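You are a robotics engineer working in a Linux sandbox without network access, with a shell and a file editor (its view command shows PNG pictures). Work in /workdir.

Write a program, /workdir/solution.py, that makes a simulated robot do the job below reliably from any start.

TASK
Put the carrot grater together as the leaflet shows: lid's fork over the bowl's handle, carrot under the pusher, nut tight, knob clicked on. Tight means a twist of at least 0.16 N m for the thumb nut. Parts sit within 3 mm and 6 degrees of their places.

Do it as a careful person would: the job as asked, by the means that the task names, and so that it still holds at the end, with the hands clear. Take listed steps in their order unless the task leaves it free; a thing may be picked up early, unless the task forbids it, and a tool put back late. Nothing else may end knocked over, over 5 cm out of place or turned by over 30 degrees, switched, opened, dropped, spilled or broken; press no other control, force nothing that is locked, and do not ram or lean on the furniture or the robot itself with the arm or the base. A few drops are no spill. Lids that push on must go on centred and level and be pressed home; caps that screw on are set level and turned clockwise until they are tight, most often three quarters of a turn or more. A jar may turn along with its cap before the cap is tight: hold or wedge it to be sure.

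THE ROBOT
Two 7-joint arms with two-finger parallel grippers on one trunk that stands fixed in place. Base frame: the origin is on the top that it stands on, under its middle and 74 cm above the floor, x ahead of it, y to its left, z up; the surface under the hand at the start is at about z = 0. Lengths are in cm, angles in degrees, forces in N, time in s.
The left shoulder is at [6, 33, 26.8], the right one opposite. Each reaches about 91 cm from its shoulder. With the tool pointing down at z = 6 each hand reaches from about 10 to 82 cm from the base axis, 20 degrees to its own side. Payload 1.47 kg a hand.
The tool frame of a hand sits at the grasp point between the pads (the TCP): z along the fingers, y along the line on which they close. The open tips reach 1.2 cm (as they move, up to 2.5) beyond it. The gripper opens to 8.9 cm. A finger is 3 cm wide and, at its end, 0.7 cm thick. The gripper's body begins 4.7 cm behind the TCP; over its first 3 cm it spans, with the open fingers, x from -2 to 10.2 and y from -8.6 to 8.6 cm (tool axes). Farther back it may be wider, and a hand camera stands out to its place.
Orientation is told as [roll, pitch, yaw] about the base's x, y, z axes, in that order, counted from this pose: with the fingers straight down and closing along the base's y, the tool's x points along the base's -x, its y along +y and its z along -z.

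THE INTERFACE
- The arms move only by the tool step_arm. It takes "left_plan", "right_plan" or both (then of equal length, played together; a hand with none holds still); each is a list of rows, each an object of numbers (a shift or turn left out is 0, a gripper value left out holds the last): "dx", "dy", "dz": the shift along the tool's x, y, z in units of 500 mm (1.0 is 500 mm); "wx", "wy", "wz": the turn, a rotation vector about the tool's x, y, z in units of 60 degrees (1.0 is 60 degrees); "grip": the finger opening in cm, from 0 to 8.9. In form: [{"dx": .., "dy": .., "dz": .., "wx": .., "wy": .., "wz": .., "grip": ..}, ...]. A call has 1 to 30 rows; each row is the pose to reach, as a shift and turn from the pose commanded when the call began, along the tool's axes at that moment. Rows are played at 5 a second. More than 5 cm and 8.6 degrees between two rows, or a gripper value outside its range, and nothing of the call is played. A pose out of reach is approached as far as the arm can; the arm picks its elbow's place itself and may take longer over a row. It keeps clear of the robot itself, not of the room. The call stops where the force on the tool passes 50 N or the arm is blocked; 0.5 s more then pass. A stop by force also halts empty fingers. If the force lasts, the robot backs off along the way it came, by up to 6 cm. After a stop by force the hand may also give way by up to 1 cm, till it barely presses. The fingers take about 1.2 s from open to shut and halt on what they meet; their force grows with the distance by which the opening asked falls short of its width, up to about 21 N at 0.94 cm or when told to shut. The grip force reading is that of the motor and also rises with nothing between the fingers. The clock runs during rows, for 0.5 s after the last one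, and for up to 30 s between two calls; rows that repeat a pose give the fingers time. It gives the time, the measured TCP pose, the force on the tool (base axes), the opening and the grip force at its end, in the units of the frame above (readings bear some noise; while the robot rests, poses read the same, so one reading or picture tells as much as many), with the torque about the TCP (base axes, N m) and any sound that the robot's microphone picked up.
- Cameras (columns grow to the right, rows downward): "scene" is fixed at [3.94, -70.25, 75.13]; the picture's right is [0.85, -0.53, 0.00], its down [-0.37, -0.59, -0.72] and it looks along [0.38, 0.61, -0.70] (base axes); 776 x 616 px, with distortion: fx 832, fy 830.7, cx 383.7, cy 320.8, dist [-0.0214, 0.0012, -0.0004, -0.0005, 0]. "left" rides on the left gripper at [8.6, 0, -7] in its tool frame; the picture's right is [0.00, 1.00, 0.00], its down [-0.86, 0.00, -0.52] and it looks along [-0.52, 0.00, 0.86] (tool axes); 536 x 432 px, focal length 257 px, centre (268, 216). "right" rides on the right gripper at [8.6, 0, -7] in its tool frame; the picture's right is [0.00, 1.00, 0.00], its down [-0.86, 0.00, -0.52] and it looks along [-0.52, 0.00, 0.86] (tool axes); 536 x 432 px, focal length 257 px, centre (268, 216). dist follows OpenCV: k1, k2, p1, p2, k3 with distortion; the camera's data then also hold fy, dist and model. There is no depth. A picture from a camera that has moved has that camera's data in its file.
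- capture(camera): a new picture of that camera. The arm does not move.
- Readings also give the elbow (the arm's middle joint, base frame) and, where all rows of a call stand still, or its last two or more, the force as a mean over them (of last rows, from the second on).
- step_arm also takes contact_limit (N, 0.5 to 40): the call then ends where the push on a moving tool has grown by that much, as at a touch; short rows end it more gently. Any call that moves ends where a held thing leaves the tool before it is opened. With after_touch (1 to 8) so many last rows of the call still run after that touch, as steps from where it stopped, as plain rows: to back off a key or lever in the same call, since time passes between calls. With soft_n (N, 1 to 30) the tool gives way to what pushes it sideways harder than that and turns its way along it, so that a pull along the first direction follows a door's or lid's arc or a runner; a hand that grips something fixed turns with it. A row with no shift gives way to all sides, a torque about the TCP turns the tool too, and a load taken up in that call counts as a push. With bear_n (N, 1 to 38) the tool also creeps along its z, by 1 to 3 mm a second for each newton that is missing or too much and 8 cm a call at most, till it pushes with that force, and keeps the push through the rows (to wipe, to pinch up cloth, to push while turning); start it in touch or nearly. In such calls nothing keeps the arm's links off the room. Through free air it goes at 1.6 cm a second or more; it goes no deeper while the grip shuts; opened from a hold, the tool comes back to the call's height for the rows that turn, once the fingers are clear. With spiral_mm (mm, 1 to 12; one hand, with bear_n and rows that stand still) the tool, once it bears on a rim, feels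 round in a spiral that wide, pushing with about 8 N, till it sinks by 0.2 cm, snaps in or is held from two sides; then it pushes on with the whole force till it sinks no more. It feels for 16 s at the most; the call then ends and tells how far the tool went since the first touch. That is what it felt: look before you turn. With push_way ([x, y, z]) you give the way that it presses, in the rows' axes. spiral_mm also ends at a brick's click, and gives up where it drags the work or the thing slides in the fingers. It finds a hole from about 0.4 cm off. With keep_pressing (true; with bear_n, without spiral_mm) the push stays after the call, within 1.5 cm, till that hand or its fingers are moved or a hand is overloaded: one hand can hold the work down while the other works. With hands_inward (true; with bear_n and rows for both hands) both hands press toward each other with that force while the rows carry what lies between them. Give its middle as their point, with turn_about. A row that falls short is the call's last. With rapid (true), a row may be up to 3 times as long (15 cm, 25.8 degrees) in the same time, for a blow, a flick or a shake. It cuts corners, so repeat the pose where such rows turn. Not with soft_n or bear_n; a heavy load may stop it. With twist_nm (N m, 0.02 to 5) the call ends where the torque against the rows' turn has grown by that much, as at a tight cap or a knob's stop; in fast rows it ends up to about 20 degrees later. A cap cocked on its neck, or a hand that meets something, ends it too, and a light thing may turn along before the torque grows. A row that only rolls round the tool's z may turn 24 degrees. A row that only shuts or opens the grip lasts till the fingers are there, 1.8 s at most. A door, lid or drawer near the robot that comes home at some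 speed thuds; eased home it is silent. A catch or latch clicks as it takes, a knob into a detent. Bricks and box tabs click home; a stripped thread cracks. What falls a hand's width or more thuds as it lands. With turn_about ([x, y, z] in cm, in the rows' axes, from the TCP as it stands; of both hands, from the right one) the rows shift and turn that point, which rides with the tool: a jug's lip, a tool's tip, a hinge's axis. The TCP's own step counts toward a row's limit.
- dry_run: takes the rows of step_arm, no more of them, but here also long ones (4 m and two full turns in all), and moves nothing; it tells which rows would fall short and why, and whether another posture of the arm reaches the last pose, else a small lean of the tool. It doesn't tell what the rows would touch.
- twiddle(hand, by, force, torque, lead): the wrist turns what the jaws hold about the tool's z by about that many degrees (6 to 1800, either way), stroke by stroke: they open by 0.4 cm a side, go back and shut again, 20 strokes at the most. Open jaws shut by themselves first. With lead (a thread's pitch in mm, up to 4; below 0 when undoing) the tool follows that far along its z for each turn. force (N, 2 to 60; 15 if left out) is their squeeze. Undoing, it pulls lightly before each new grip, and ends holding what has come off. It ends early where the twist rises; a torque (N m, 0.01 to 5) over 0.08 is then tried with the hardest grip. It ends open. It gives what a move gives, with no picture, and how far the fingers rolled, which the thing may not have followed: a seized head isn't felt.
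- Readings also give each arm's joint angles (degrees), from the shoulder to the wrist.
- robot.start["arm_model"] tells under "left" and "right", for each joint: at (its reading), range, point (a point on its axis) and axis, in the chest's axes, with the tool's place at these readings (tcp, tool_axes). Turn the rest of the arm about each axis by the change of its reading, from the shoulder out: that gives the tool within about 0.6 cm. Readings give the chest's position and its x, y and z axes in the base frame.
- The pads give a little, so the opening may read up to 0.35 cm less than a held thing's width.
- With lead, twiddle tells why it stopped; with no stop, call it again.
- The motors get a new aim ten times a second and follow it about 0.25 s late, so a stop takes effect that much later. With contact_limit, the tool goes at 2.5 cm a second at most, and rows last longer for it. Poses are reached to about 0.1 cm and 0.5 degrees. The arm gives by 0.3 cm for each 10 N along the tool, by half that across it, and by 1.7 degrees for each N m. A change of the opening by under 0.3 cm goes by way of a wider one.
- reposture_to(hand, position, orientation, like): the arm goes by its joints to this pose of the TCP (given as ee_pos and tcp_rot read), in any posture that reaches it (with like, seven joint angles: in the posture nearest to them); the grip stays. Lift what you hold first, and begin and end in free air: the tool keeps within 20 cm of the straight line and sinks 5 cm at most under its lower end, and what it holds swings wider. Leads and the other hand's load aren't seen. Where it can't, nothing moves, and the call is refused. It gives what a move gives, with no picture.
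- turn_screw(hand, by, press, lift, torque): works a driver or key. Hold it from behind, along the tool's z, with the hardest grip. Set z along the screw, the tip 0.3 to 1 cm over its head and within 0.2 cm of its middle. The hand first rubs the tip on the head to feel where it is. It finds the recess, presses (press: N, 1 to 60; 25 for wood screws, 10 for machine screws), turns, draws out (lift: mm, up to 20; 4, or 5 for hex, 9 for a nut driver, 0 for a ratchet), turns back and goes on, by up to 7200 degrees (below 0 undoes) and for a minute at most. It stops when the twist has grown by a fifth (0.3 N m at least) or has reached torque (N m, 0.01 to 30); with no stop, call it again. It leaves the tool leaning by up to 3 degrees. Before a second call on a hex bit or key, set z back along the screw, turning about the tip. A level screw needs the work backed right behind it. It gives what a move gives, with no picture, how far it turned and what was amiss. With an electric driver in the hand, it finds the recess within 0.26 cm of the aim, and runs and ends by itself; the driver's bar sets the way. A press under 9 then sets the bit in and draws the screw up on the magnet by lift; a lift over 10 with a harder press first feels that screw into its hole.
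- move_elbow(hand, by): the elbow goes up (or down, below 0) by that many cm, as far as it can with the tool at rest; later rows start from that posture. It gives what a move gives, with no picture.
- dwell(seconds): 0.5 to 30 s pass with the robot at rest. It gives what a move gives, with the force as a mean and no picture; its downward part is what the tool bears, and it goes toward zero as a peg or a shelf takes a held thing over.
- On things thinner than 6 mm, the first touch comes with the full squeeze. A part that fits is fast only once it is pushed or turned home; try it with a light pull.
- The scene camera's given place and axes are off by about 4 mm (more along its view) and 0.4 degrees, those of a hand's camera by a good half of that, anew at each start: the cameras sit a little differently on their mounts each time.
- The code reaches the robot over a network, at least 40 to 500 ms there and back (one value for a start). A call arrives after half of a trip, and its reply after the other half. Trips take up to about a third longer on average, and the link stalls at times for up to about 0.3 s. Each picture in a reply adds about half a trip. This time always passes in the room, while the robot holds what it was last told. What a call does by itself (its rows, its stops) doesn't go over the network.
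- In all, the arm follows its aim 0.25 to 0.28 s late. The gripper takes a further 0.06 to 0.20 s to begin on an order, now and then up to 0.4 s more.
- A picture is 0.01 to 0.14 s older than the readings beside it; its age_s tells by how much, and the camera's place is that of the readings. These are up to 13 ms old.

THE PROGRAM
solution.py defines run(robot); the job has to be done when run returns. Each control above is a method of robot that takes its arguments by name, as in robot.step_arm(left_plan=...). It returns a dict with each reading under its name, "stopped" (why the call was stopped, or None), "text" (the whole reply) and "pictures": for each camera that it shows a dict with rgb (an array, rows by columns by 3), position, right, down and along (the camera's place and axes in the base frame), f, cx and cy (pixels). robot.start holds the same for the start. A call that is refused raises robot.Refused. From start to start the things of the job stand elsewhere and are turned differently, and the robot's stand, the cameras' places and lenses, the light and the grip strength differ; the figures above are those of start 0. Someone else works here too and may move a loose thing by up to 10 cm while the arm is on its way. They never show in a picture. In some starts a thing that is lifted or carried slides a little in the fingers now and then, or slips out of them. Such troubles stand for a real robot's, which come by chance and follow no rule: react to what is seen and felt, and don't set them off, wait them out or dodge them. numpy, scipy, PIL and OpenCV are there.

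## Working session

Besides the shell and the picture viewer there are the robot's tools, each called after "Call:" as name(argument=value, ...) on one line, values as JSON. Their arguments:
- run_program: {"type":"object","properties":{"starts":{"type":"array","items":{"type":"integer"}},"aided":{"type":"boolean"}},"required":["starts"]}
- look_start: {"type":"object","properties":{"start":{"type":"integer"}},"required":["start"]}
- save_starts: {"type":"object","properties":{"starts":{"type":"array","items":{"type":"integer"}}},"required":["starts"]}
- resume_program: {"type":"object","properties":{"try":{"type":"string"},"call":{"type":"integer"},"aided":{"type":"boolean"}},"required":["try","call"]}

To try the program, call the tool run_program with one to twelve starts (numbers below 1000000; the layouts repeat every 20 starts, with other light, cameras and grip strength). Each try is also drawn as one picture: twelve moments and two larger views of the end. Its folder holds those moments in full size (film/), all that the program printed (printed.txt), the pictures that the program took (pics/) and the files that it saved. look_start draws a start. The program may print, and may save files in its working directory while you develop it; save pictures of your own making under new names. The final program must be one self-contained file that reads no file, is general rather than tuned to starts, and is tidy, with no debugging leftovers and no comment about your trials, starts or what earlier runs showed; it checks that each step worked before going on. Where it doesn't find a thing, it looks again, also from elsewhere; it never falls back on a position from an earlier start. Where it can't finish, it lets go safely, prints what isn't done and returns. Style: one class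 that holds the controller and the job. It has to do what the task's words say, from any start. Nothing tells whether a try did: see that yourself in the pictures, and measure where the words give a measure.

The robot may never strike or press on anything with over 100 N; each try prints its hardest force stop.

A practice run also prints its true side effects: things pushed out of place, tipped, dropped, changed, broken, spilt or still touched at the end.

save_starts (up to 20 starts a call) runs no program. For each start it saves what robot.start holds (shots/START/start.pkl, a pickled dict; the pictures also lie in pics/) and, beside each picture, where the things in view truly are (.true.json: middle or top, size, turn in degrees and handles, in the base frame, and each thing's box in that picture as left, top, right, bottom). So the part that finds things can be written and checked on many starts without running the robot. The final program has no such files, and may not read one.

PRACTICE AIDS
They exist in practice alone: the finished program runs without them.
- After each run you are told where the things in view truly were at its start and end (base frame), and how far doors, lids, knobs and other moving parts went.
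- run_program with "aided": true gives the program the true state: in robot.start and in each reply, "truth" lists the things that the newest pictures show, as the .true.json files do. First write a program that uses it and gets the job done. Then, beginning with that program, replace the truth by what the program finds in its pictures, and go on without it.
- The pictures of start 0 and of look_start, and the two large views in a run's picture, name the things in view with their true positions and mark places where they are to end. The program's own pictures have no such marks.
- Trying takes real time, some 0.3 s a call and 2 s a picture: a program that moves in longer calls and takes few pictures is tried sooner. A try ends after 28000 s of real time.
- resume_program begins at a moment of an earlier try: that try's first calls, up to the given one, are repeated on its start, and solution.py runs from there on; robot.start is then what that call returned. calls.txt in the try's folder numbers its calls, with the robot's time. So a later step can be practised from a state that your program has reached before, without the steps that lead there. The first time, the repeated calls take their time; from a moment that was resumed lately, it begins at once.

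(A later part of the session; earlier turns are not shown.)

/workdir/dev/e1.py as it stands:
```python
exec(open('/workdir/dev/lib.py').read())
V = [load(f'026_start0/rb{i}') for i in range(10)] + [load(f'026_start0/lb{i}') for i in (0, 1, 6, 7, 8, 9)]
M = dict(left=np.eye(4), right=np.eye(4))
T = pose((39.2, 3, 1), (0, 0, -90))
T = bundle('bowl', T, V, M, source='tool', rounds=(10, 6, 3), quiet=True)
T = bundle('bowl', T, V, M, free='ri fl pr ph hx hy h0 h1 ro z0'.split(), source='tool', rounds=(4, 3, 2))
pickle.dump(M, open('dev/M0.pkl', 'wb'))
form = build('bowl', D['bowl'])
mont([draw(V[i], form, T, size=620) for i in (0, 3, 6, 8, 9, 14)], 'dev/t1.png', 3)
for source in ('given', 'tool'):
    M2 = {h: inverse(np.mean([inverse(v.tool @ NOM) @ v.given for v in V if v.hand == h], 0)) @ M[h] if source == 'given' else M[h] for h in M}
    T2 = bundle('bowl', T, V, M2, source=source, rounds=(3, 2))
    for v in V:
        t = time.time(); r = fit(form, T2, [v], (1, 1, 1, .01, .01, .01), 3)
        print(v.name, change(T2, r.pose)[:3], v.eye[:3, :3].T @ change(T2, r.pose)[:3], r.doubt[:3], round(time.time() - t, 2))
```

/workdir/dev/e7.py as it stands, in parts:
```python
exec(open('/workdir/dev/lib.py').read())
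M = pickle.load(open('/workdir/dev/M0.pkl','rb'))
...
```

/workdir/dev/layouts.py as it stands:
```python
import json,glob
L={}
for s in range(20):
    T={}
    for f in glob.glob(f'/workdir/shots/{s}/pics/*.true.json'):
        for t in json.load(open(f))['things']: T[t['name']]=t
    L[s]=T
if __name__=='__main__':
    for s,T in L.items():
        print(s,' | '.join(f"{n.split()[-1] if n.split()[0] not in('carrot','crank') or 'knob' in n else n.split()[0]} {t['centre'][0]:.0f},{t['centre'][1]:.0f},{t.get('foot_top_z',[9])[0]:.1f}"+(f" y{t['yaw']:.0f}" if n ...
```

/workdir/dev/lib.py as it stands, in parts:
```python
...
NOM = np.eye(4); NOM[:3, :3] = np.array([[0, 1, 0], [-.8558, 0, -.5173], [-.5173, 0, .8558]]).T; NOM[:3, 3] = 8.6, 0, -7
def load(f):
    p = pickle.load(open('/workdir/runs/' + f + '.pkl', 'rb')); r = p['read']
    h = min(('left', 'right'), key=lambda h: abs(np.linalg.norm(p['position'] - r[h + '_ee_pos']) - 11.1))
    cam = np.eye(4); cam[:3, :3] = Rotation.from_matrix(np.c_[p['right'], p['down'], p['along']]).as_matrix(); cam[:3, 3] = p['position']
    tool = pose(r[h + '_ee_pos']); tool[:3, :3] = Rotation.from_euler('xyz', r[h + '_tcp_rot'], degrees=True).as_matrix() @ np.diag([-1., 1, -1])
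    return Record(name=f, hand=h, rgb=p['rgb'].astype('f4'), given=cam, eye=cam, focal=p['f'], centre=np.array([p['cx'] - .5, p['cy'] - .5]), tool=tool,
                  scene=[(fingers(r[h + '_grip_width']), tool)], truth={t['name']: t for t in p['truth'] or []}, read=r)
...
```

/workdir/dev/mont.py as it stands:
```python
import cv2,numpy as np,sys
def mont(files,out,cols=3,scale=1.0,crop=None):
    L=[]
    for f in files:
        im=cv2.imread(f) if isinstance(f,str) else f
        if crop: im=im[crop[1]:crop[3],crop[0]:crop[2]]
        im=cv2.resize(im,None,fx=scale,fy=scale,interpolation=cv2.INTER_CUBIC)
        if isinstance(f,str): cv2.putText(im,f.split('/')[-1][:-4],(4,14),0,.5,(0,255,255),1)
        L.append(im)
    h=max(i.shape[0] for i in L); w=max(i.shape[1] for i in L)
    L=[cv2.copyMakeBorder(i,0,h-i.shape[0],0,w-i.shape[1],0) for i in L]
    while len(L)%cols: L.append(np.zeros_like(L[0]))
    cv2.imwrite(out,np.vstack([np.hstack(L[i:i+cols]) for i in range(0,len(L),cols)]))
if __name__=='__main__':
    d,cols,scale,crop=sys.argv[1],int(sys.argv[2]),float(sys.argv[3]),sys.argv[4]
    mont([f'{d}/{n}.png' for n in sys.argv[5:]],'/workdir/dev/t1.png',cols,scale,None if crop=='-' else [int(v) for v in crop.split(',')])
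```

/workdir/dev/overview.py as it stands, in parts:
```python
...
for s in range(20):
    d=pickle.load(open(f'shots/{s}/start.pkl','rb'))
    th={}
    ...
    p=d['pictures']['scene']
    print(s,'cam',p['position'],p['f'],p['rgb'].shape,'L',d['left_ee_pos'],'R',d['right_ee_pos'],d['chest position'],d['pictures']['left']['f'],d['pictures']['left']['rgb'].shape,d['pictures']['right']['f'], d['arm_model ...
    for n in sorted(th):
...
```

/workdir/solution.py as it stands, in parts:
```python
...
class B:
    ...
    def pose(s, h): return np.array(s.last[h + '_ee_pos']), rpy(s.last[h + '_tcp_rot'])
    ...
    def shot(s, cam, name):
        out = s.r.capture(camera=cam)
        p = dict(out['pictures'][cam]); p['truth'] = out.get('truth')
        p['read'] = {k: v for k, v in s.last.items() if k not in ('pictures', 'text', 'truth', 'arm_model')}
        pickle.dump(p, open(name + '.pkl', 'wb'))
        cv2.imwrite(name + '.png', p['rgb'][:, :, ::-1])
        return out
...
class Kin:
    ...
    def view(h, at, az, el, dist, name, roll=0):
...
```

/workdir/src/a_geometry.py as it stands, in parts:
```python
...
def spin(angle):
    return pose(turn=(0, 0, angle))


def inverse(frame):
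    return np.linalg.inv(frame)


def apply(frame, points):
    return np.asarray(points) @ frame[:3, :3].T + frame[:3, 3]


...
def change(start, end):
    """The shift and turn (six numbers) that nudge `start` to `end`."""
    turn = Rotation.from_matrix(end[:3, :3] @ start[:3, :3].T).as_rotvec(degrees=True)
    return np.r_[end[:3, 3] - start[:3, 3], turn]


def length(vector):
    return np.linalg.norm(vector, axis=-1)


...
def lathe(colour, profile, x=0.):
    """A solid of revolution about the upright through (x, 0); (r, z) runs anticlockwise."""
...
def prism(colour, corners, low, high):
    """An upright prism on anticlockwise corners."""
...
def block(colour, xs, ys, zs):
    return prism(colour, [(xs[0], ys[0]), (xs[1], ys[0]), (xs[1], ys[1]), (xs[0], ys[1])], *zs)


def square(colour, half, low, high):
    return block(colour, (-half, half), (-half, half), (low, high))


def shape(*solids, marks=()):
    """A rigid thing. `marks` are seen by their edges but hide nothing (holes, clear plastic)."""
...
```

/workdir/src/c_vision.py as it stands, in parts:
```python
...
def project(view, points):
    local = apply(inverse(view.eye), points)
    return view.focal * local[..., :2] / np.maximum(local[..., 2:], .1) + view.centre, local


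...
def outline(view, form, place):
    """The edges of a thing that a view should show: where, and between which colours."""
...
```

View /workdir/dev/t1.png

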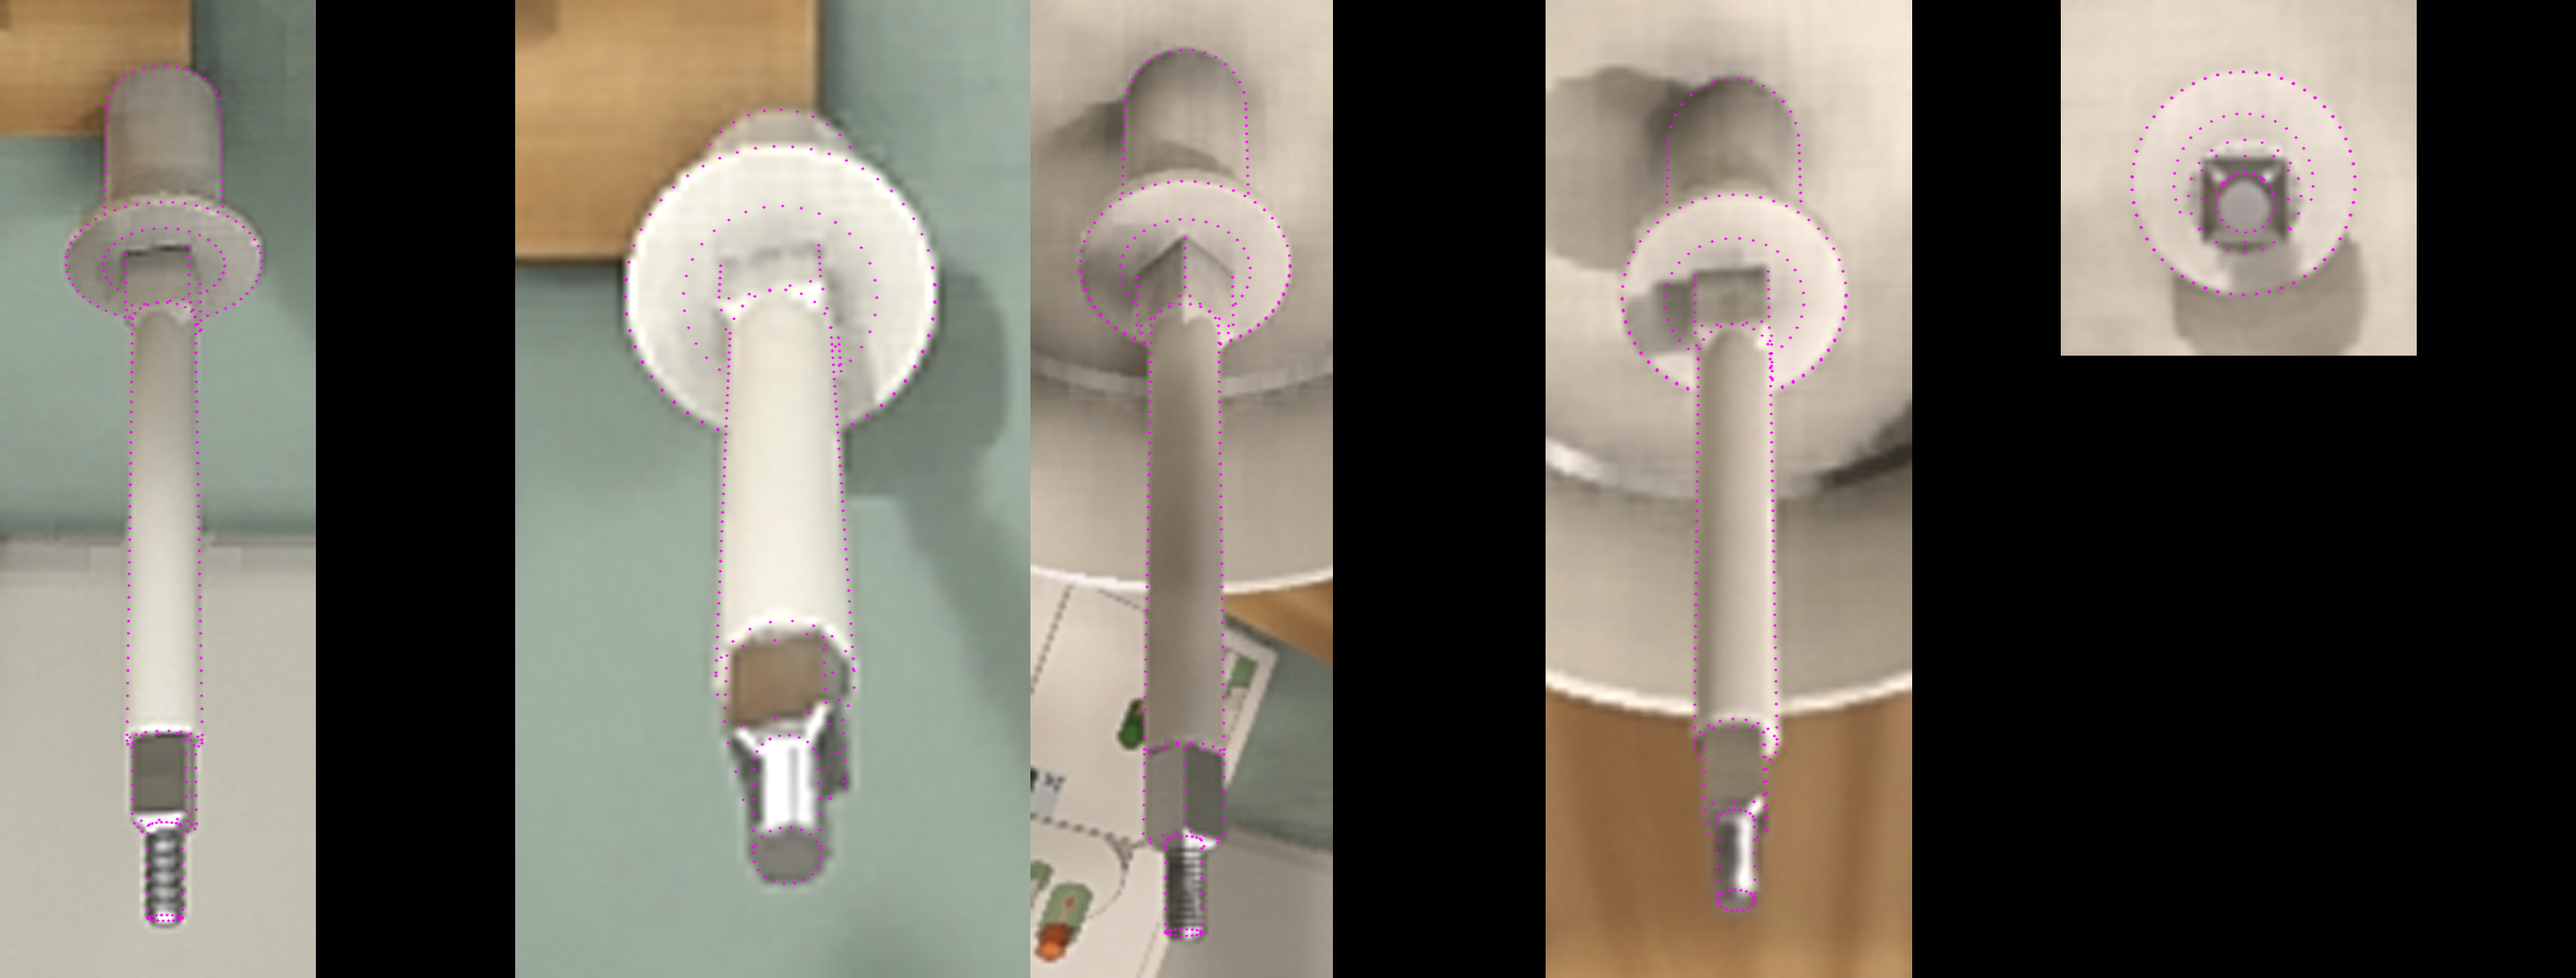

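```bash
cd /workdir; sed -i 's/ spindle=dict(.*/ spindle=dict(sr=1.12, f0=3.75, f1=3.97, fr=1.8, q=.58, q1=5.2, r=.57, r1=12.83, s=.398, s1=14.05, t=.255, t1=15.38),/' dev/models.py
cat > dev/e8.py <<'E'
exec(open('/workdir/dev/lib.py').read())
from layouts import L
for s in range(20):
    st = pickle.load(open(f'shots/{s}/start.pkl', 'rb'))
    o = []
    for h in ('left', 'right'):
        p = st['pictures'][h]
        cam = np.eye(4); cam[:3, :3] = Rotation.from_matrix(np.c_[p['right'], p['down'], p['along']]).as_matrix(); cam[:3, 3] = p['position']
        tool = pose(st[h + '_ee_pos']); tool[:3, :3] = Rotation.from_euler('xyz', st[h + '_tcp_rot'], degrees=True).as_matrix() @ np.diag([-1., 1, -1])
        o.append(f"{h[0]} {st[h + '_ee_pos']} {st[h + '_tcp_rot']} {p['rgb'].shape[:2]} f {p['f']:.1f} c {p['cx']},{p['cy']} {'DIST' if 'dist' in p else ''} {change(NOM, inverse(tool) @ cam).round(2)}")
    print(s, *o, sep='\n   ')
    print('   ', st['chest position'], st['chest axes'][0], st['pictures']['scene']['position'], L[s]['grater board']['centre'], L[s]['grater board']['yaw'], L[s]['grater bowl']['yaw'], [k for k in L[s] if k not in L[0]])
print(st.keys()); print(st['arm_model']['right']); print(p.keys())
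E
python3 dev/e8.py; cat runs/006_start0/solution.py | tail -32; cat runs/018_start0/solution.py | tail -25
```

```text
0
   l [40.67, 43.63, 31.67] [0.0, 0.0, 0.0] (432, 536) f 257.3 c 268.0,216.0  [-0.1  -0.01 -0.1  -0.01 -0.01  0.06]
   r [38.94, -4.28, 29.56] [0.0, 0.0, 0.0] (432, 536) f 257.3 c 268.0,216.0  [ 0.06  0.03  0.02 -0.01 -0.02  0.04]
    [-0.0, -0.0, 26.8] [1.0, 0.0004, 0.0] [  3.94 -70.25  75.13] [37.2, 3.0, 1.9] -90.0 -90.0 []
1
   l [37.43, 35.88, 33.96] [0.0, 0.0, 0.0] (432, 536) f 257.3 c 268.0,216.0  [-0.11 -0.02 -0.14 -0.03 -0.1  -0.08]
   r [49.52, -4.93, 36.42] [0.0, 0.0, 0.0] (432, 536) f 257.3 c 268.0,216.0  [ 0.11 -0.05  0.09 -0.02 -0.13 -0.1 ]
    [0.0, 0.02, 26.81] [1.0, 0.0004, 0.0] [-10.6   90.28 106.99] [37.2, 3.0, 1.9] -90.0 -90.0 []
2
   l [41.39, 20.72, 30.78] [0.0, 0.0, 0.0] (432, 536) f 257.3 c 268.0,216.0  [-0.07  0.01 -0.1   0.11 -0.02 -0.08]
   r [38.23, -8.43, 36.4] [0.0, 0.0, 0.0] (432, 536) f 257.3 c 268.0,216.0  [ 0.05 -0.04  0.03  0.11 -0.01 -0.1 ]
    [-0.0, -0.0, 26.79] [1.0, 0.0, 0.0] [ -6.42 -77.95  66.67] [37.2, -12.0, 1.9] -90.0 -90.0 []
3
   l [36.1, 33.09, 34.59] [0.0, 0.0, 0.0] (432, 536) f 257.3 c 268.0,216.0  [-0.08  0.05 -0.12 -0.08 -0.1  -0.02]
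   r [46.21, -2.68, 28.1] [0.0, 0.0, 0.0] (432, 536) f 257.3 c 268.0,216.0  [ 0.04 -0.1   0.05 -0.09 -0.09  0.06]
    [-0.0, 0.0, 26.79] [1.0, 0.0, 0.0] [-18.98  48.01  75.35] [37.2, -2.0, 1.9] -90.0 -90.0 []
4
   l [46.24, 47.87, 32.61] [0.0, 0.0, 0.0] (432, 536) f 257.3 c 268.0,216.0  [-0.04 -0.06 -0.1   0.02  0.14 -0.05]
   r [50.48, 3.02, 27.35] [0.1, 0.0, 0.0] (432, 536) f 257.3 c 268.0,216.0  [ 0.08  0.04  0.01  0.06  0.18 -0.03]
    [0.02, 0.01, 26.8] [1.0, 0.0004, 0.0] [  5.32  21.88 113.1 ] [37.2, 3.0, 1.9] -90.0 -90.0 []
5
   l [37.66, 10.7, 34.17] [0.0, 0.0, 0.0] (432, 536) f 257.3 c 268.0,216.0  [ 0.02  0.04 -0.11 -0.06  0.   -0.03]
   r [34.66, -18.25, 33.03] [0.0, 0.0, 0.0] (432, 536) f 257.3 c 268.0,216.0  [-0.14  0.07  0.03 -0.03  0.02 -0.01]
    [-0.0, 0.01, 26.79] [1.0, 0.0, 0.0] [  1.81 -96.52  65.69] [37.2, -17.0, 1.9] -90.0 -90.0 []
6
   l [39.02, 24.93, 32.33] [0.0, 0.0, 0.0] (432, 536) f 257.3 c 268.0,216.0  [ 0.03  0.04 -0.11 -0.05 -0.02 -0.07]
   r [45.13, -10.26, 28.37] [0.0, 0.0, 0.0] (432, 536) f 257.3 c 268.0,216.0  [-0.13 -0.03  0.04 -0.07 -0.05 -0.08]
    [-0.0, -0.0, 26.79] [1.0, 0.0004, 0.0] [-1.35 39.31 91.52] [37.2, -7.0, 1.9] -90.0 -90.0 []
7
   l [44.69, 12.04, 28.32] [0.0, 0.0, 0.0] (432, 536) f 257.3 c 268.0,216.0  [-0.09 -0.02 -0.16 -0.03  0.05 -0.08]
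   r [35.11, -17.3, 32.66] [0.0, 0.0, 0.0] (432, 536) f 257.3 c 268.0,216.0  [ 0.07 -0.03  0.01 -0.    0.05 -0.06]
    [-0.0, 0.01, 26.78] [1.0, 0.0, 0.0] [ 5.87 71.64 67.98] [37.2, -17.0, 1.9] -90.0 -90.0 []
8
   l [36.93, 38.45, 31.32] [0.0, 0.0, 0.0] (432, 536) f 257.3 c 268.0,216.0  [ 0.01 -0.04 -0.13  0.05 -0.01 -0.02]
   r [49.58, -4.56, 35.7] [0.0, 0.0, 0.0] (432, 536) f 257.3 c 268.0,216.0  [-0.02  0.09  0.01  0.06 -0.02 -0.03]
    [-0.02, -0.02, 26.82] [1.0, 0.0, 0.0] [ -7.04  -9.62 110.92] [32.2, 3.0, 1.9] -90.0 -90.0 []
9
   l [38.45, 7.38, 36.59] [0.0, 0.0, 0.0] (432, 536) f 257.3 c 268.0,216.0  [-0.02 -0.06 -0.11 -0.01 -0.01  0.03]
   r [39.55, -24.03, 30.83] [0.0, 0.0, 0.0] (432, 536) f 257.3 c 268.0,216.0  [-0.02  0.09  0.03  0.03 -0.06  0.05]
    [0.01, 0.01, 26.8] [1.0, 0.0004, 0.0] [ -6.89  -6.81 104.  ] [37.2, -17.0, 1.9] -90.0 -90.0 []
10
   l [37.2, 12.17, 32.9] [0.0, 0.0, 0.0] (432, 536) f 257.3 c 268.0,216.0  [ 0.01  0.04 -0.13 -0.05  0.05 -0.09]
   r [38.69, -25.39, 34.16] [0.0, 0.0, 0.1] (432, 536) f 257.3 c 268.0,216.0  [-0.11  0.02  0.04 -0.08  0.02  0.03]
    [-0.0, -0.0, 26.78] [1.0, 0.0004, 0.0] [ -5.59 -19.53 105.61] [37.2, -17.0, 1.9] -90.0 -90.0 []
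11
   l [36.21, 28.81, 32.51] [0.0, 0.0, 0.0] (432, 536) f 257.3 c 268.0,216.0  [ 0.01 -0.06 -0.14 -0.02 -0.07 -0.06]
   r [45.69, -7.45, 27.26] [0.0, 0.0, 0.0] (432, 536) f 257.3 c 268.0,216.0  [-0.02  0.1   0.06  0.01 -0.03 -0.02]
    [-0.0, 0.0, 26.82] [1.0, 0.0, 0.0] [  6.44 -78.38  79.15] [37.2, -2.0, 1.9] -90.0 -90.0 []
12
   l [42.21, 18.91, 29.83] [0.0, -0.1, 0.0] (432, 536) f 257.3 c 268.0,216.0  [-0.02 -0.07 -0.13 -0.01  0.07 -0.09]
   r [38.07, -9.16, 30.68] [0.0, 0.0, 0.0] (432, 536) f 257.3 c 268.0,216.0  [ 0.    0.09  0.03  0.05  0.07 -0.12]
    [-0.02, -0.02, 26.81] [1.0, 0.0004, 0.0] [  -4.07 -100.34   98.28] [37.2, -2.0, 1.9] -90.0 -90.0 []
13
   l [35.18, 17.22, 32.84] [0.0, 0.0, 0.0] (432, 536) f 257.3 c 268.0,216.0  [ 0.05  0.06 -0.15 -0.05  0.09  0.07]
   r [41.91, -19.62, 27.25] [0.0, 0.0, 0.0] (432, 536) f 257.3 c 268.0,216.0  [-0.15 -0.03  0.07 -0.06  0.08  0.07]
    [0.02, -0.0, 26.8] [1.0, 0.0004, 0.0] [-10.    22.05  87.72] [37.2, -17.0, 1.9] -90.0 -90.0 []
14
   l [34.22, 31.2, 36.23] [0.0, 0.0, 0.0] (432, 536) f 257.3 c 268.0,216.0  [-0.09  0.02 -0.14 -0.02 -0.11  0.03]
   r [46.29, -0.15, 36.26] [0.0, 0.0, 0.0] (432, 536) f 257.3 c 268.0,216.0  [ 0.04 -0.06 -0.02 -0.02 -0.13  0.04]
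    [-0.01, 0.02, 26.82] [1.0, 0.0, 0.0] [ -2.18 -14.81 105.4 ] [37.2, 8.0, 1.9] -90.0 -90.0 []
15
   l [45.61, 47.33, 34.61] [0.0, 0.0, 0.0] (432, 536) f 257.3 c 268.0,216.0  [ 0.01 -0.02 -0.11 -0.06  0.07 -0.02]
   r [46.23, -1.81, 26.41] [0.0, 0.0, 0.0] (432, 536) f 257.3 c 268.0,216.0  [-0.11  0.07  0.03 -0.04  0.06 -0.02]
    [-0.02, -0.0, 26.8] [1.0, 0.0, 0.0] [-19.21   1.64 140.31] [37.2, -2.0, 1.9] -90.0 -90.0 ['door lever']
16
   l [39.79, 23.66, 28.43] [0.0, -0.1, 0.1] (432, 536) f 257.3 c 268.0,216.0  [-0.08  0.01 -0.09 -0.06 -0.04  0.04]
   r [38.19, -8.65, 34.45] [0.0, 0.0, 0.0] (432, 536) f 257.3 c 268.0,216.0  [ 0.02 -0.01  0.   -0.04 -0.07  0.01]
    [0.01, -0.0, 26.81] [1.0, 0.0, 0.0] [-10.48  44.02  96.78] [32.2, -2.0, 1.9] -90.0 -90.0 []
17
   l [44.11, 33.11, 28.91] [0.0, 0.0, 0.1] (432, 536) f 257.3 c 268.0,216.0  [-0.11  0.02 -0.17  0.    0.06  0.03]
   r [52.72, -8.47, 35.04] [0.0, 0.0, 0.0] (432, 536) f 257.3 c 268.0,216.0  [ 0.08 -0.11  0.03 -0.02  0.04 -0.04]
    [-0.0, 0.0, 26.8] [1.0, 0.0004, 0.0] [  2.27 -84.    55.38] [37.2, -2.0, 1.9] -90.0 -90.0 []
18
   l [41.61, 41.72, 30.95] [0.0, 0.0, 0.0] (432, 536) f 257.3 c 268.0,216.0  [-0.03 -0.04 -0.1   0.07  0.03 -0.06]
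   r [46.19, -2.94, 26.67] [0.0, 0.0, 0.0] (432, 536) f 257.3 c 268.0,216.0  [-0.05  0.08  0.03  0.1   0.03 -0.06]
    [0.01, 0.0, 26.79] [1.0, 0.0004, 0.0] [-47.5   90.49  82.35] [37.2, 3.0, 1.9] -90.0 -90.0 []
19
   l [44.72, 29.22, 27.05] [0.0, 0.0, 0.1] (432, 536) f 257.3 c 268.0,216.0  [ 0.01 -0.04 -0.11  0.01 -0.05 -0.02]
   r [44.46, -12.81, 26.41] [0.0, 0.0, 0.0] (432, 536) f 257.3 c 268.0,216.0  [-0.03  0.09  0.02  0.03 -0.02 -0.11]
    [0.01, 0.01, 26.79] [1.0, 0.0004, 0.0] [ 4.83 40.92 94.94] [37.2, -7.0, 1.9] -90.0 -90.0 []
dict_keys(['stopped', 'text', 'time', 'left_ee_pos', 'left_tcp_rot', 'left_wrist_force', 'left_torque', 'left_grip_width', 'left_gripper_force', 'left_joint angles', 'left_elbow', 'right_ee_pos', 'right_tcp_rot', 'right_wrist_force', 'right_torque', 'right_grip_width', 'right_gripper_force', 'right_joint angles', 'right_elbow', 'chest position', 'chest axes', 'pictures', 'arm_model'])
{'at': [46.97, -8.41, -18.19, 119.61, -2.81, 68.4, -150.04], 'range': [[-175.0, 175.0], [-116.0, 118.0], [-175.0, 175.0], [-3.0, 181.0], [-175.0, 175.0], [-95.0, 178.0], [-175.0, 175.0]], 'point': [[6.0, -33.0, 0.0], [6.0, -33.0, 0.0], [3.08, -36.13, 28.99], [7.64, -33.64, 29.72], [37.88, -16.63, 24.31], [37.88, -16.63, 24.31], [44.46, -12.83, 14.61]], 'axis': [[0.0, 0.0, 1.0], [-0.731, 0.6824, 0.0], [-0.0998, -0.1069, 0.9893], [-0.4836, 0.8741, 0.0457], [0.8053, 0.4648, -0.3681], [-0.4999, 0.8661, 0.0], [0.0, 0.0, -1.0]], 'slides': [False, False, False, False, False, False, False], 'tcp': [44.46, -12.83, -0.37], 'tool_axes': [[-1.0, -0.0005, 0.0], [-0.0005, 1.0, 0.0001], [0.0, 0.0, -1.0]]}
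dict_keys(['position', 'right', 'down', 'along', 'f', 'cx', 'cy', 'age_s', 'rgb'])
def run(robot):
    b = B(robot)
    def tr(name, cam='scene'):
        out = robot.capture(camera=cam)
        r = [t for t in out['truth'] if name in t['name']]
        print('   TRUE', r); return r[0] if r else None
    print(robot.dry_run(right_plan=b.rows('right', [38, -20, 33], b.cmd['right'][1])[0]))
    print(b.last['right_joint angles'], b.last['left_joint angles'])
    b.go('left', [40, 30, 30], rpy([0, 0, 0]), grip=8.9)
    out = b.note(robot.reposture_to(hand='right', position=[41.7, -26.9, 20], orientation=[0, 0, 0])); print(out['text'])
    b.cmd['right'] = b.pose('right')
    # spindle views
    for i, (az, el, z, d) in enumerate([(45, 20, 15, 14), (90, 25, 10, 19), (0, 90, 17, 12)]):
        p, R = look([39.2, 3, z], az, el, d)
        b.go('right', [p[0], p[1], 28], R); b.go('right', p, R, hold=3); b.shot('right', f'sp{i}')
        b.go('right', [p[0], p[1], 28], R)
    R = rpy([0, 0, -39])
    b.go('right', [41.7, -26.9, 15], R, grip=6)
    b.go('right', [41.7, -26.9, 6], R, hold=2)
    b.exact('right', [41.7, -26.9, 4.], R)
    b.shot('right', 'disc_open')
    b.grip('right', 0)
    b.shot('right', 'disc_held0')
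    b.go('right', [41.7, -26.9, 22], R)
    R = rpy([0, 0, 0])
    b.go('right', [39.2, 3, 22], R, hold=2)
    b.shot('right', 'disc_held')
    t = tr('disc', 'right')
    b.exact('right', [39.2, 3, 21], R)
    b.shot('right', 'disc_above')
    b.go('right', b.cmd['right'][0] - [0, 0, 14], step=.5, contact_limit=6)
    t = tr('disc', 'right'); b.shot('right', 'disc_in')
    """camera side toward heading (deg); tilt>0: the tool leans toward the camera side (camera low)"""
    return rv([0, 0, heading + 180]) @ rv([0, -tilt, 0]) @ R0
def run(robot):
    b = C(robot); b.verbose = False
    h = 'left'
    for k in range(3):
        rows = [{'wz': 4 * (i + 1) / 60} for i in range(10)]
        b.call(h, rows + rows[-1:] * 3); print('   R', b.last['right_wrist_force'])
        b.tr('nut,crank arm,spindle', 'right')
    b.grip(h, 4); b.up(h, 8); b.go(h, [35, 30, 30])
    h = 'right'
    b.go(h, b.cmd[h][0] + [0, -5, 0]); b.tr('nut,crank arm,spindle', 'right'); b.shot(h, 'h0')
    b.go(h, b.cmd[h][0] + [0, -8, 10])
    t = b.tr('knob', 'scene'); c = np.array(t['centre'])
    R = tool(0, 0)
    b.repo(h, c + [0, 0, 20], R, [5, -60, 0, 160, 0, 80, 0])
    b.go(h, c + [0, 0, 9], R, grip=4, step=2); t = b.tr('knob', h); c = np.array(t['centre']); b.shot(h, 'h1')
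    b.go(h, c + [0, 0, 2], R, step=1); b.exact(h, c + [0, 0, 1.8], n=1); b.grip(h, 0); b.shot(h, 'h2')
    b.go(h, c + [0, 0, 22], R, step=1.2)
    t = b.tr('crank arm', 'scene'); u = rv([0, 0, t['yaw']])[:, 0]; pin = np.array(t['centre']) + 3.25 * u; pin[2] = 22
    b.go(h, pin, R, step=1.5); t = b.tr('knob', h); d = pin - t['centre']; d[2] = -.8
    b.exact(h, b.pose(h)[0] + d, tol=.05); b.shot(h, 'h3')
    b.down(h, 4, step=.25, lim=4); b.tr('knob,crank arm', h)
    for k in range(6):
        b.call(h, [{'dz': .1 / 50}] * 3); b.tr('knob,crank arm', h)
```

```bash
cd /workdir; cat > src/b_models.py <<'E'

# ---------------------------------------------------------------- the grater
# A part's z axis runs up from its foot. The bowl's handle, the lid's fork and the crank's arm
# point along x. `seat` is the part's place in the frame of the bowl.

def part(form, colour, seat, period, pinch, tips, leans=(0,)):
    """`colour` gives the part away in a picture, and it looks the same every `period` degrees.

    The pads pinch the cylinder `pinch` (x, radius, low, high) and end at one of the heights `tips`.
    The part may rest at any of the `leans`.
    """
    return Record(form=form, colour=colour, seat=seat, period=period, tips=tips, leans=leans,
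                  pinch=Record(**dict(zip(('x', 'radius', 'low', 'high'), pinch))))


LOBES = [radius * spin(45 * i + angle)[:2, 0]
         for i in range(8) for radius, angle in ((1.28, -7), (1.28, 7), (1.15, 22.5))]
CHUTE_X, PIN_X = -4.615, 5.84

PARTS = {
    'bowl': part(
        shape(rod(WHITE, 8.013, .63, 6.6, 7.634), rod(WHITE, 7.68, .63, 1.1), rod(STEEL, .472, 1.1, 4.01),
              block(GREEN, (8, 10.79), (-.844, .844), (5.135, 6.5))),
        WHITE, pose(), 360, (0, 8, 0, 6.6), ()),
    'spindle': part(
        shape(rod(WHITE, 1.12, 0, 3.75), rod(WHITE, 1.8, 3.75, 3.97), square(WHITE, .58, 3.97, 5.2),
              rod(WHITE, .57, 5.2, 12.83), square(STEEL, .398, 12.83, 14.05), rod(STEEL, .255, 14.05, 15.38)),
        WHITE, pose((0, 0, .8)), 90, (0, .58, 5.6, 12.8), (8.7, 7.2), (0, 97.7)),
    'disc': part(
        shape(rod(STEEL, 6.97, 0, .31), rod(ORANGE, 1.495, .31, 1.52), marks=[square(ORANGE, .624, 1.52, 1.52)]),
        ORANGE, pose((0, 0, 4.8)), 90, (0, 1.5, .31, 1.52), (.5,)),
    'lid': part(
        shape(rod(GREEN, 1.95, 1.61, 5.45, 1.62, CHUTE_X), rod(GREEN, 1.195, 1.61, 2.82, .665),
              block(GREEN, (8.14, 9.63), (-1.485, 1.485), (1.29, 1.62)),
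              block(GREEN, (8.45, 9.63), (1.1, 1.485), (.07, 1.29)),
              block(GREEN, (8.45, 9.63), (-1.485, -1.1), (.07, 1.29)), rod(CLEAR, 8.23, 1.2, 1.61)),
        GREEN, pose((0, 0, 5.4)), 360, (CHUTE_X, 1.87, 1.61, 5.45), (1.95,)),
    'carrot': part(
        shape(rod(ORANGE, 1.4, 0, 3.8)),
        ORANGE, pose((CHUTE_X, 0, 5.11)), 0, (0, 1.4, 0, 3.8), (1.8, 1.3), (0, 90)),
    'pusher': part(
        shape(rod(WHITE, 1.5, .12, 3.18), rod(WHITE, 1.9, 3.18, 4.385)),
        WHITE, pose((CHUTE_X, 0, 8.91)), 0, (0, 1.9, 3.18, 4.385), (2.6, 2.2), (0, 82.8)),
    'crank': part(
        shape(rod(ORANGE, 1.185, 0, 1.49), block(ORANGE, (.9, 6.66), (-.67, .67), (.16, 1.085)),
              rod(STEEL, .335, 1.085, 2.57, x=PIN_X), marks=[square(ORANGE, .427, 1.49, 1.49)]),
        ORANGE, pose((0, 0, 13.6)), 360, (0, 1.19, 0, 1.49), (.25,)),
    'nut': part(
        shape(prism(BLACK, LOBES, 0, 1.4), marks=[rod(BLACK, .32, 1.39, 1.4)]),
        BLACK, pose((0, 0, 15.09)), 45, (0, 1.2, 0, 1.4), (.25,)),
    'knob': part(
        shape(lathe(GREEN, [(0, 0), (1.075, 0), (1.075, 1.8), (1.18, 2.48), (.84, 3.04), (0, 3.04)])),
        GREEN, pose((PIN_X, 0, 14.7)), 0, (0, 1.17, 0, 2.6), (.8, .4), (0, 87.5)),
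}


# ---------------------------------------------------------------- the robot and the room

BASES = {'left': np.array([6., 33, 0]), 'right': np.array([6., -33, 0])}
CAMERA = pose((8.6, 0, -7)) @ pose(turn=(0, -31.15, 0)) @ spin(90)
WIDE = 8.9


def fingertip(opening):
    """How far the fingers reach beyond the TCP."""
    return np.sqrt(5.5 ** 2 - (opening / 2 - .8) ** 2) - 3


def fingers(opening):
    """The fingers as the hand's camera sees them."""
    end, blocks = fingertip(opening), []
    for side in (-1, 1):
        for wide, thick, ahead, behind in ((1.55, .8, .05, 3.9), (1.4, 1.5, -.9, 9), (1.4, 4.5, -4.8, 9)):
            ys = sorted((side * opening / 2, side * (opening / 2 + thick)))
            blocks.append(block(FINGER, (-wide, wide), ys, (end - behind, end + ahead)))
    return shape(*blocks)


def beads(start, end, radius):
    """Balls (x, y, z, radius) along a line."""
    count = int(np.ceil(length(np.subtract(end, start)) / radius / 1.2)) + 1
    return np.c_[np.linspace(start, end, count), np.full(count, radius)]


def hand_balls(opening):
    """Balls that fill the hand and the wrist, in the frame of the tool."""
    end, half = fingertip(opening), opening / 2
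    finger = [beads((x, half + .35, end - .3), (x, half + .35, end - 1.2), .35) for x in np.linspace(-1.2, 1.2, 5)]
    finger += [beads((x, half + .7, end - 1.7), (x, half + .7, end - 5), .7) for x in (-.85, 0, .85)]
    finger += [beads((0, half + 1.2, end - 5), (0, half + 4, end - 8), 1.2),
               beads((0, half + 4, end - 8), (0, 4, -7.5), 1.2),
               beads((.6, 3, -7.3), (.3, 2.5, -11), 2.7), beads((0, 1.7, -12), (0, 1.3, -16), 3.8)]
    finger = np.concatenate(finger)
    return np.concatenate([
        finger, finger * (1, -1, 1, 1), beads((.6, 0, -7.3), (.3, 0, -11), 2.7),
        beads((-4.2, 0, -10), (-4.2, 0, -11), 2.4), beads((9.3, 0, -8.6), (9.3, 0, -8.6), 2.35),
        beads((8, 0, -9.7), (3.7, 0, -12.5), 1.2), beads((0, 0, -18), (0, 0, -27), 4.6)])
E
cat > dev/lib.py <<'E'
from scipy.spatial import cKDTree
import pickle, sys, glob, json, time
for f in sorted(glob.glob('/workdir/src/[a-e]_*.py')): exec(compile(open(f).read(), f, 'exec'))
np.set_printoptions(precision=3, suppress=True, linewidth=200)
sys.path.insert(0, '/workdir/dev')
from mont import mont
if 'agreement' not in dir():
    def agreement(a, b, sides): return 1
NOM = CAMERA
def rtool(r, h):
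    tool = pose(r[h + '_ee_pos']); tool[:3, :3] = Rotation.from_euler('xyz', r[h + '_tcp_rot'], degrees=True).as_matrix() @ np.diag([-1., 1, -1]); return tool
def load(f):
    p = pickle.load(open('/workdir/runs/' + f + '.pkl', 'rb')); r = p['read']
    h = min(('left', 'right'), key=lambda h: abs(np.linalg.norm(p['position'] - r[h + '_ee_pos']) - 11.1))
    tool = rtool(r, h)
    return Record(name=f, hand=h, rgb=p['rgb'].astype('f4'), eye=tool @ CAMERA, focal=p['f'], centre=np.array([p['cx'] - .5, p['cy'] - .5]), tool=tool,
                  scene=[(fingers(r[h + '_grip_width']), tool)], truth={t['name']: t for t in p['truth'] or []}, read=r)
def draw(view, form, place, scale=4, pad=12, size=None):
    e = outline(view, form, place)
    if not len(e.points): return np.zeros((10, 10, 3), 'u1')
    lo = np.maximum(e.pixels.min(0) - pad, 0).astype(int); hi = (e.pixels.max(0) + pad).astype(int)
    if size: scale = size / (hi - lo).max()
    im = cv2.resize(view.rgb[lo[1]:hi[1], lo[0]:hi[0], ::-1].clip(0, 255).astype('u1'), None, fx=scale, fy=scale, interpolation=cv2.INTER_CUBIC)
    for p in e.pixels: cv2.circle(im, tuple(np.round(((p - lo + .5) * scale - .5) * 16).astype(int)), 16, (255, 0, 255), -1, cv2.LINE_AA, 4)
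    return im
E
git init -q . 2>/dev/null; cp dev/e1.py /tmp/ ; python3 - <<'E'
exec(open('/workdir/dev/lib.py').read())
print(CAMERA)
M = pickle.load(open('/workdir/dev/M0.pkl','rb'))
L = []
for n in 'x2.4 x5 x8.9 y2.4 y5 y8.9'.split():
    v = load('025_start0/' + n); v.eye = v.eye @ M[v.hand]
    o = 'left' if v.hand == 'right' else 'right'
    B = hand_balls(v.read[o + '_grip_width']); P = apply(rtool(v.read, o), B[:, :3])
    px, X = project(v, P)
    im = cv2.resize((255 * (v.rgb[..., ::-1] / 255) ** .6).astype('u1'), None, fx=2, fy=2, interpolation=cv2.INTER_CUBIC)
    m = np.zeros(im.shape[:2], 'u1')
    for p, x, r in zip(px, X, B[:, 3]): cv2.circle(m, tuple((p * 2 + 1).astype(int)), int(round(2 * v.focal * r / x[2])), 1, -1)
    cv2.drawContours(im, cv2.findContours(m, cv2.RETR_LIST, cv2.CHAIN_APPROX_NONE)[0], -1, (255, 0, 255), 1)
    L.append(im[:, 200:870])
print(len(B))
mont(L, '/workdir/dev/t1.png', 3)
E
ls runs/025_start0 | head -30
```

```text
[[ 0.    -0.856 -0.517  8.6  ]
 [ 1.     0.     0.     0.   ]
 [ 0.    -0.517  0.856 -7.   ]
 [ 0.     0.     0.     1.   ]]
112
calls.txt
film
film.png
own2.4.pkl
own2.4.png
own5.pkl
own5.png
own8.9.pkl
own8.9.png
pics
printed.txt
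solution.py
x2.4.pkl
x2.4.png
x5.pkl
x5.png
x8.9.pkl
x8.9.png
y0.pkl
y0.png
y2.4.pkl
y2.4.png
y5.pkl
y5.png
y8.9.pkl
y8.9.png
```

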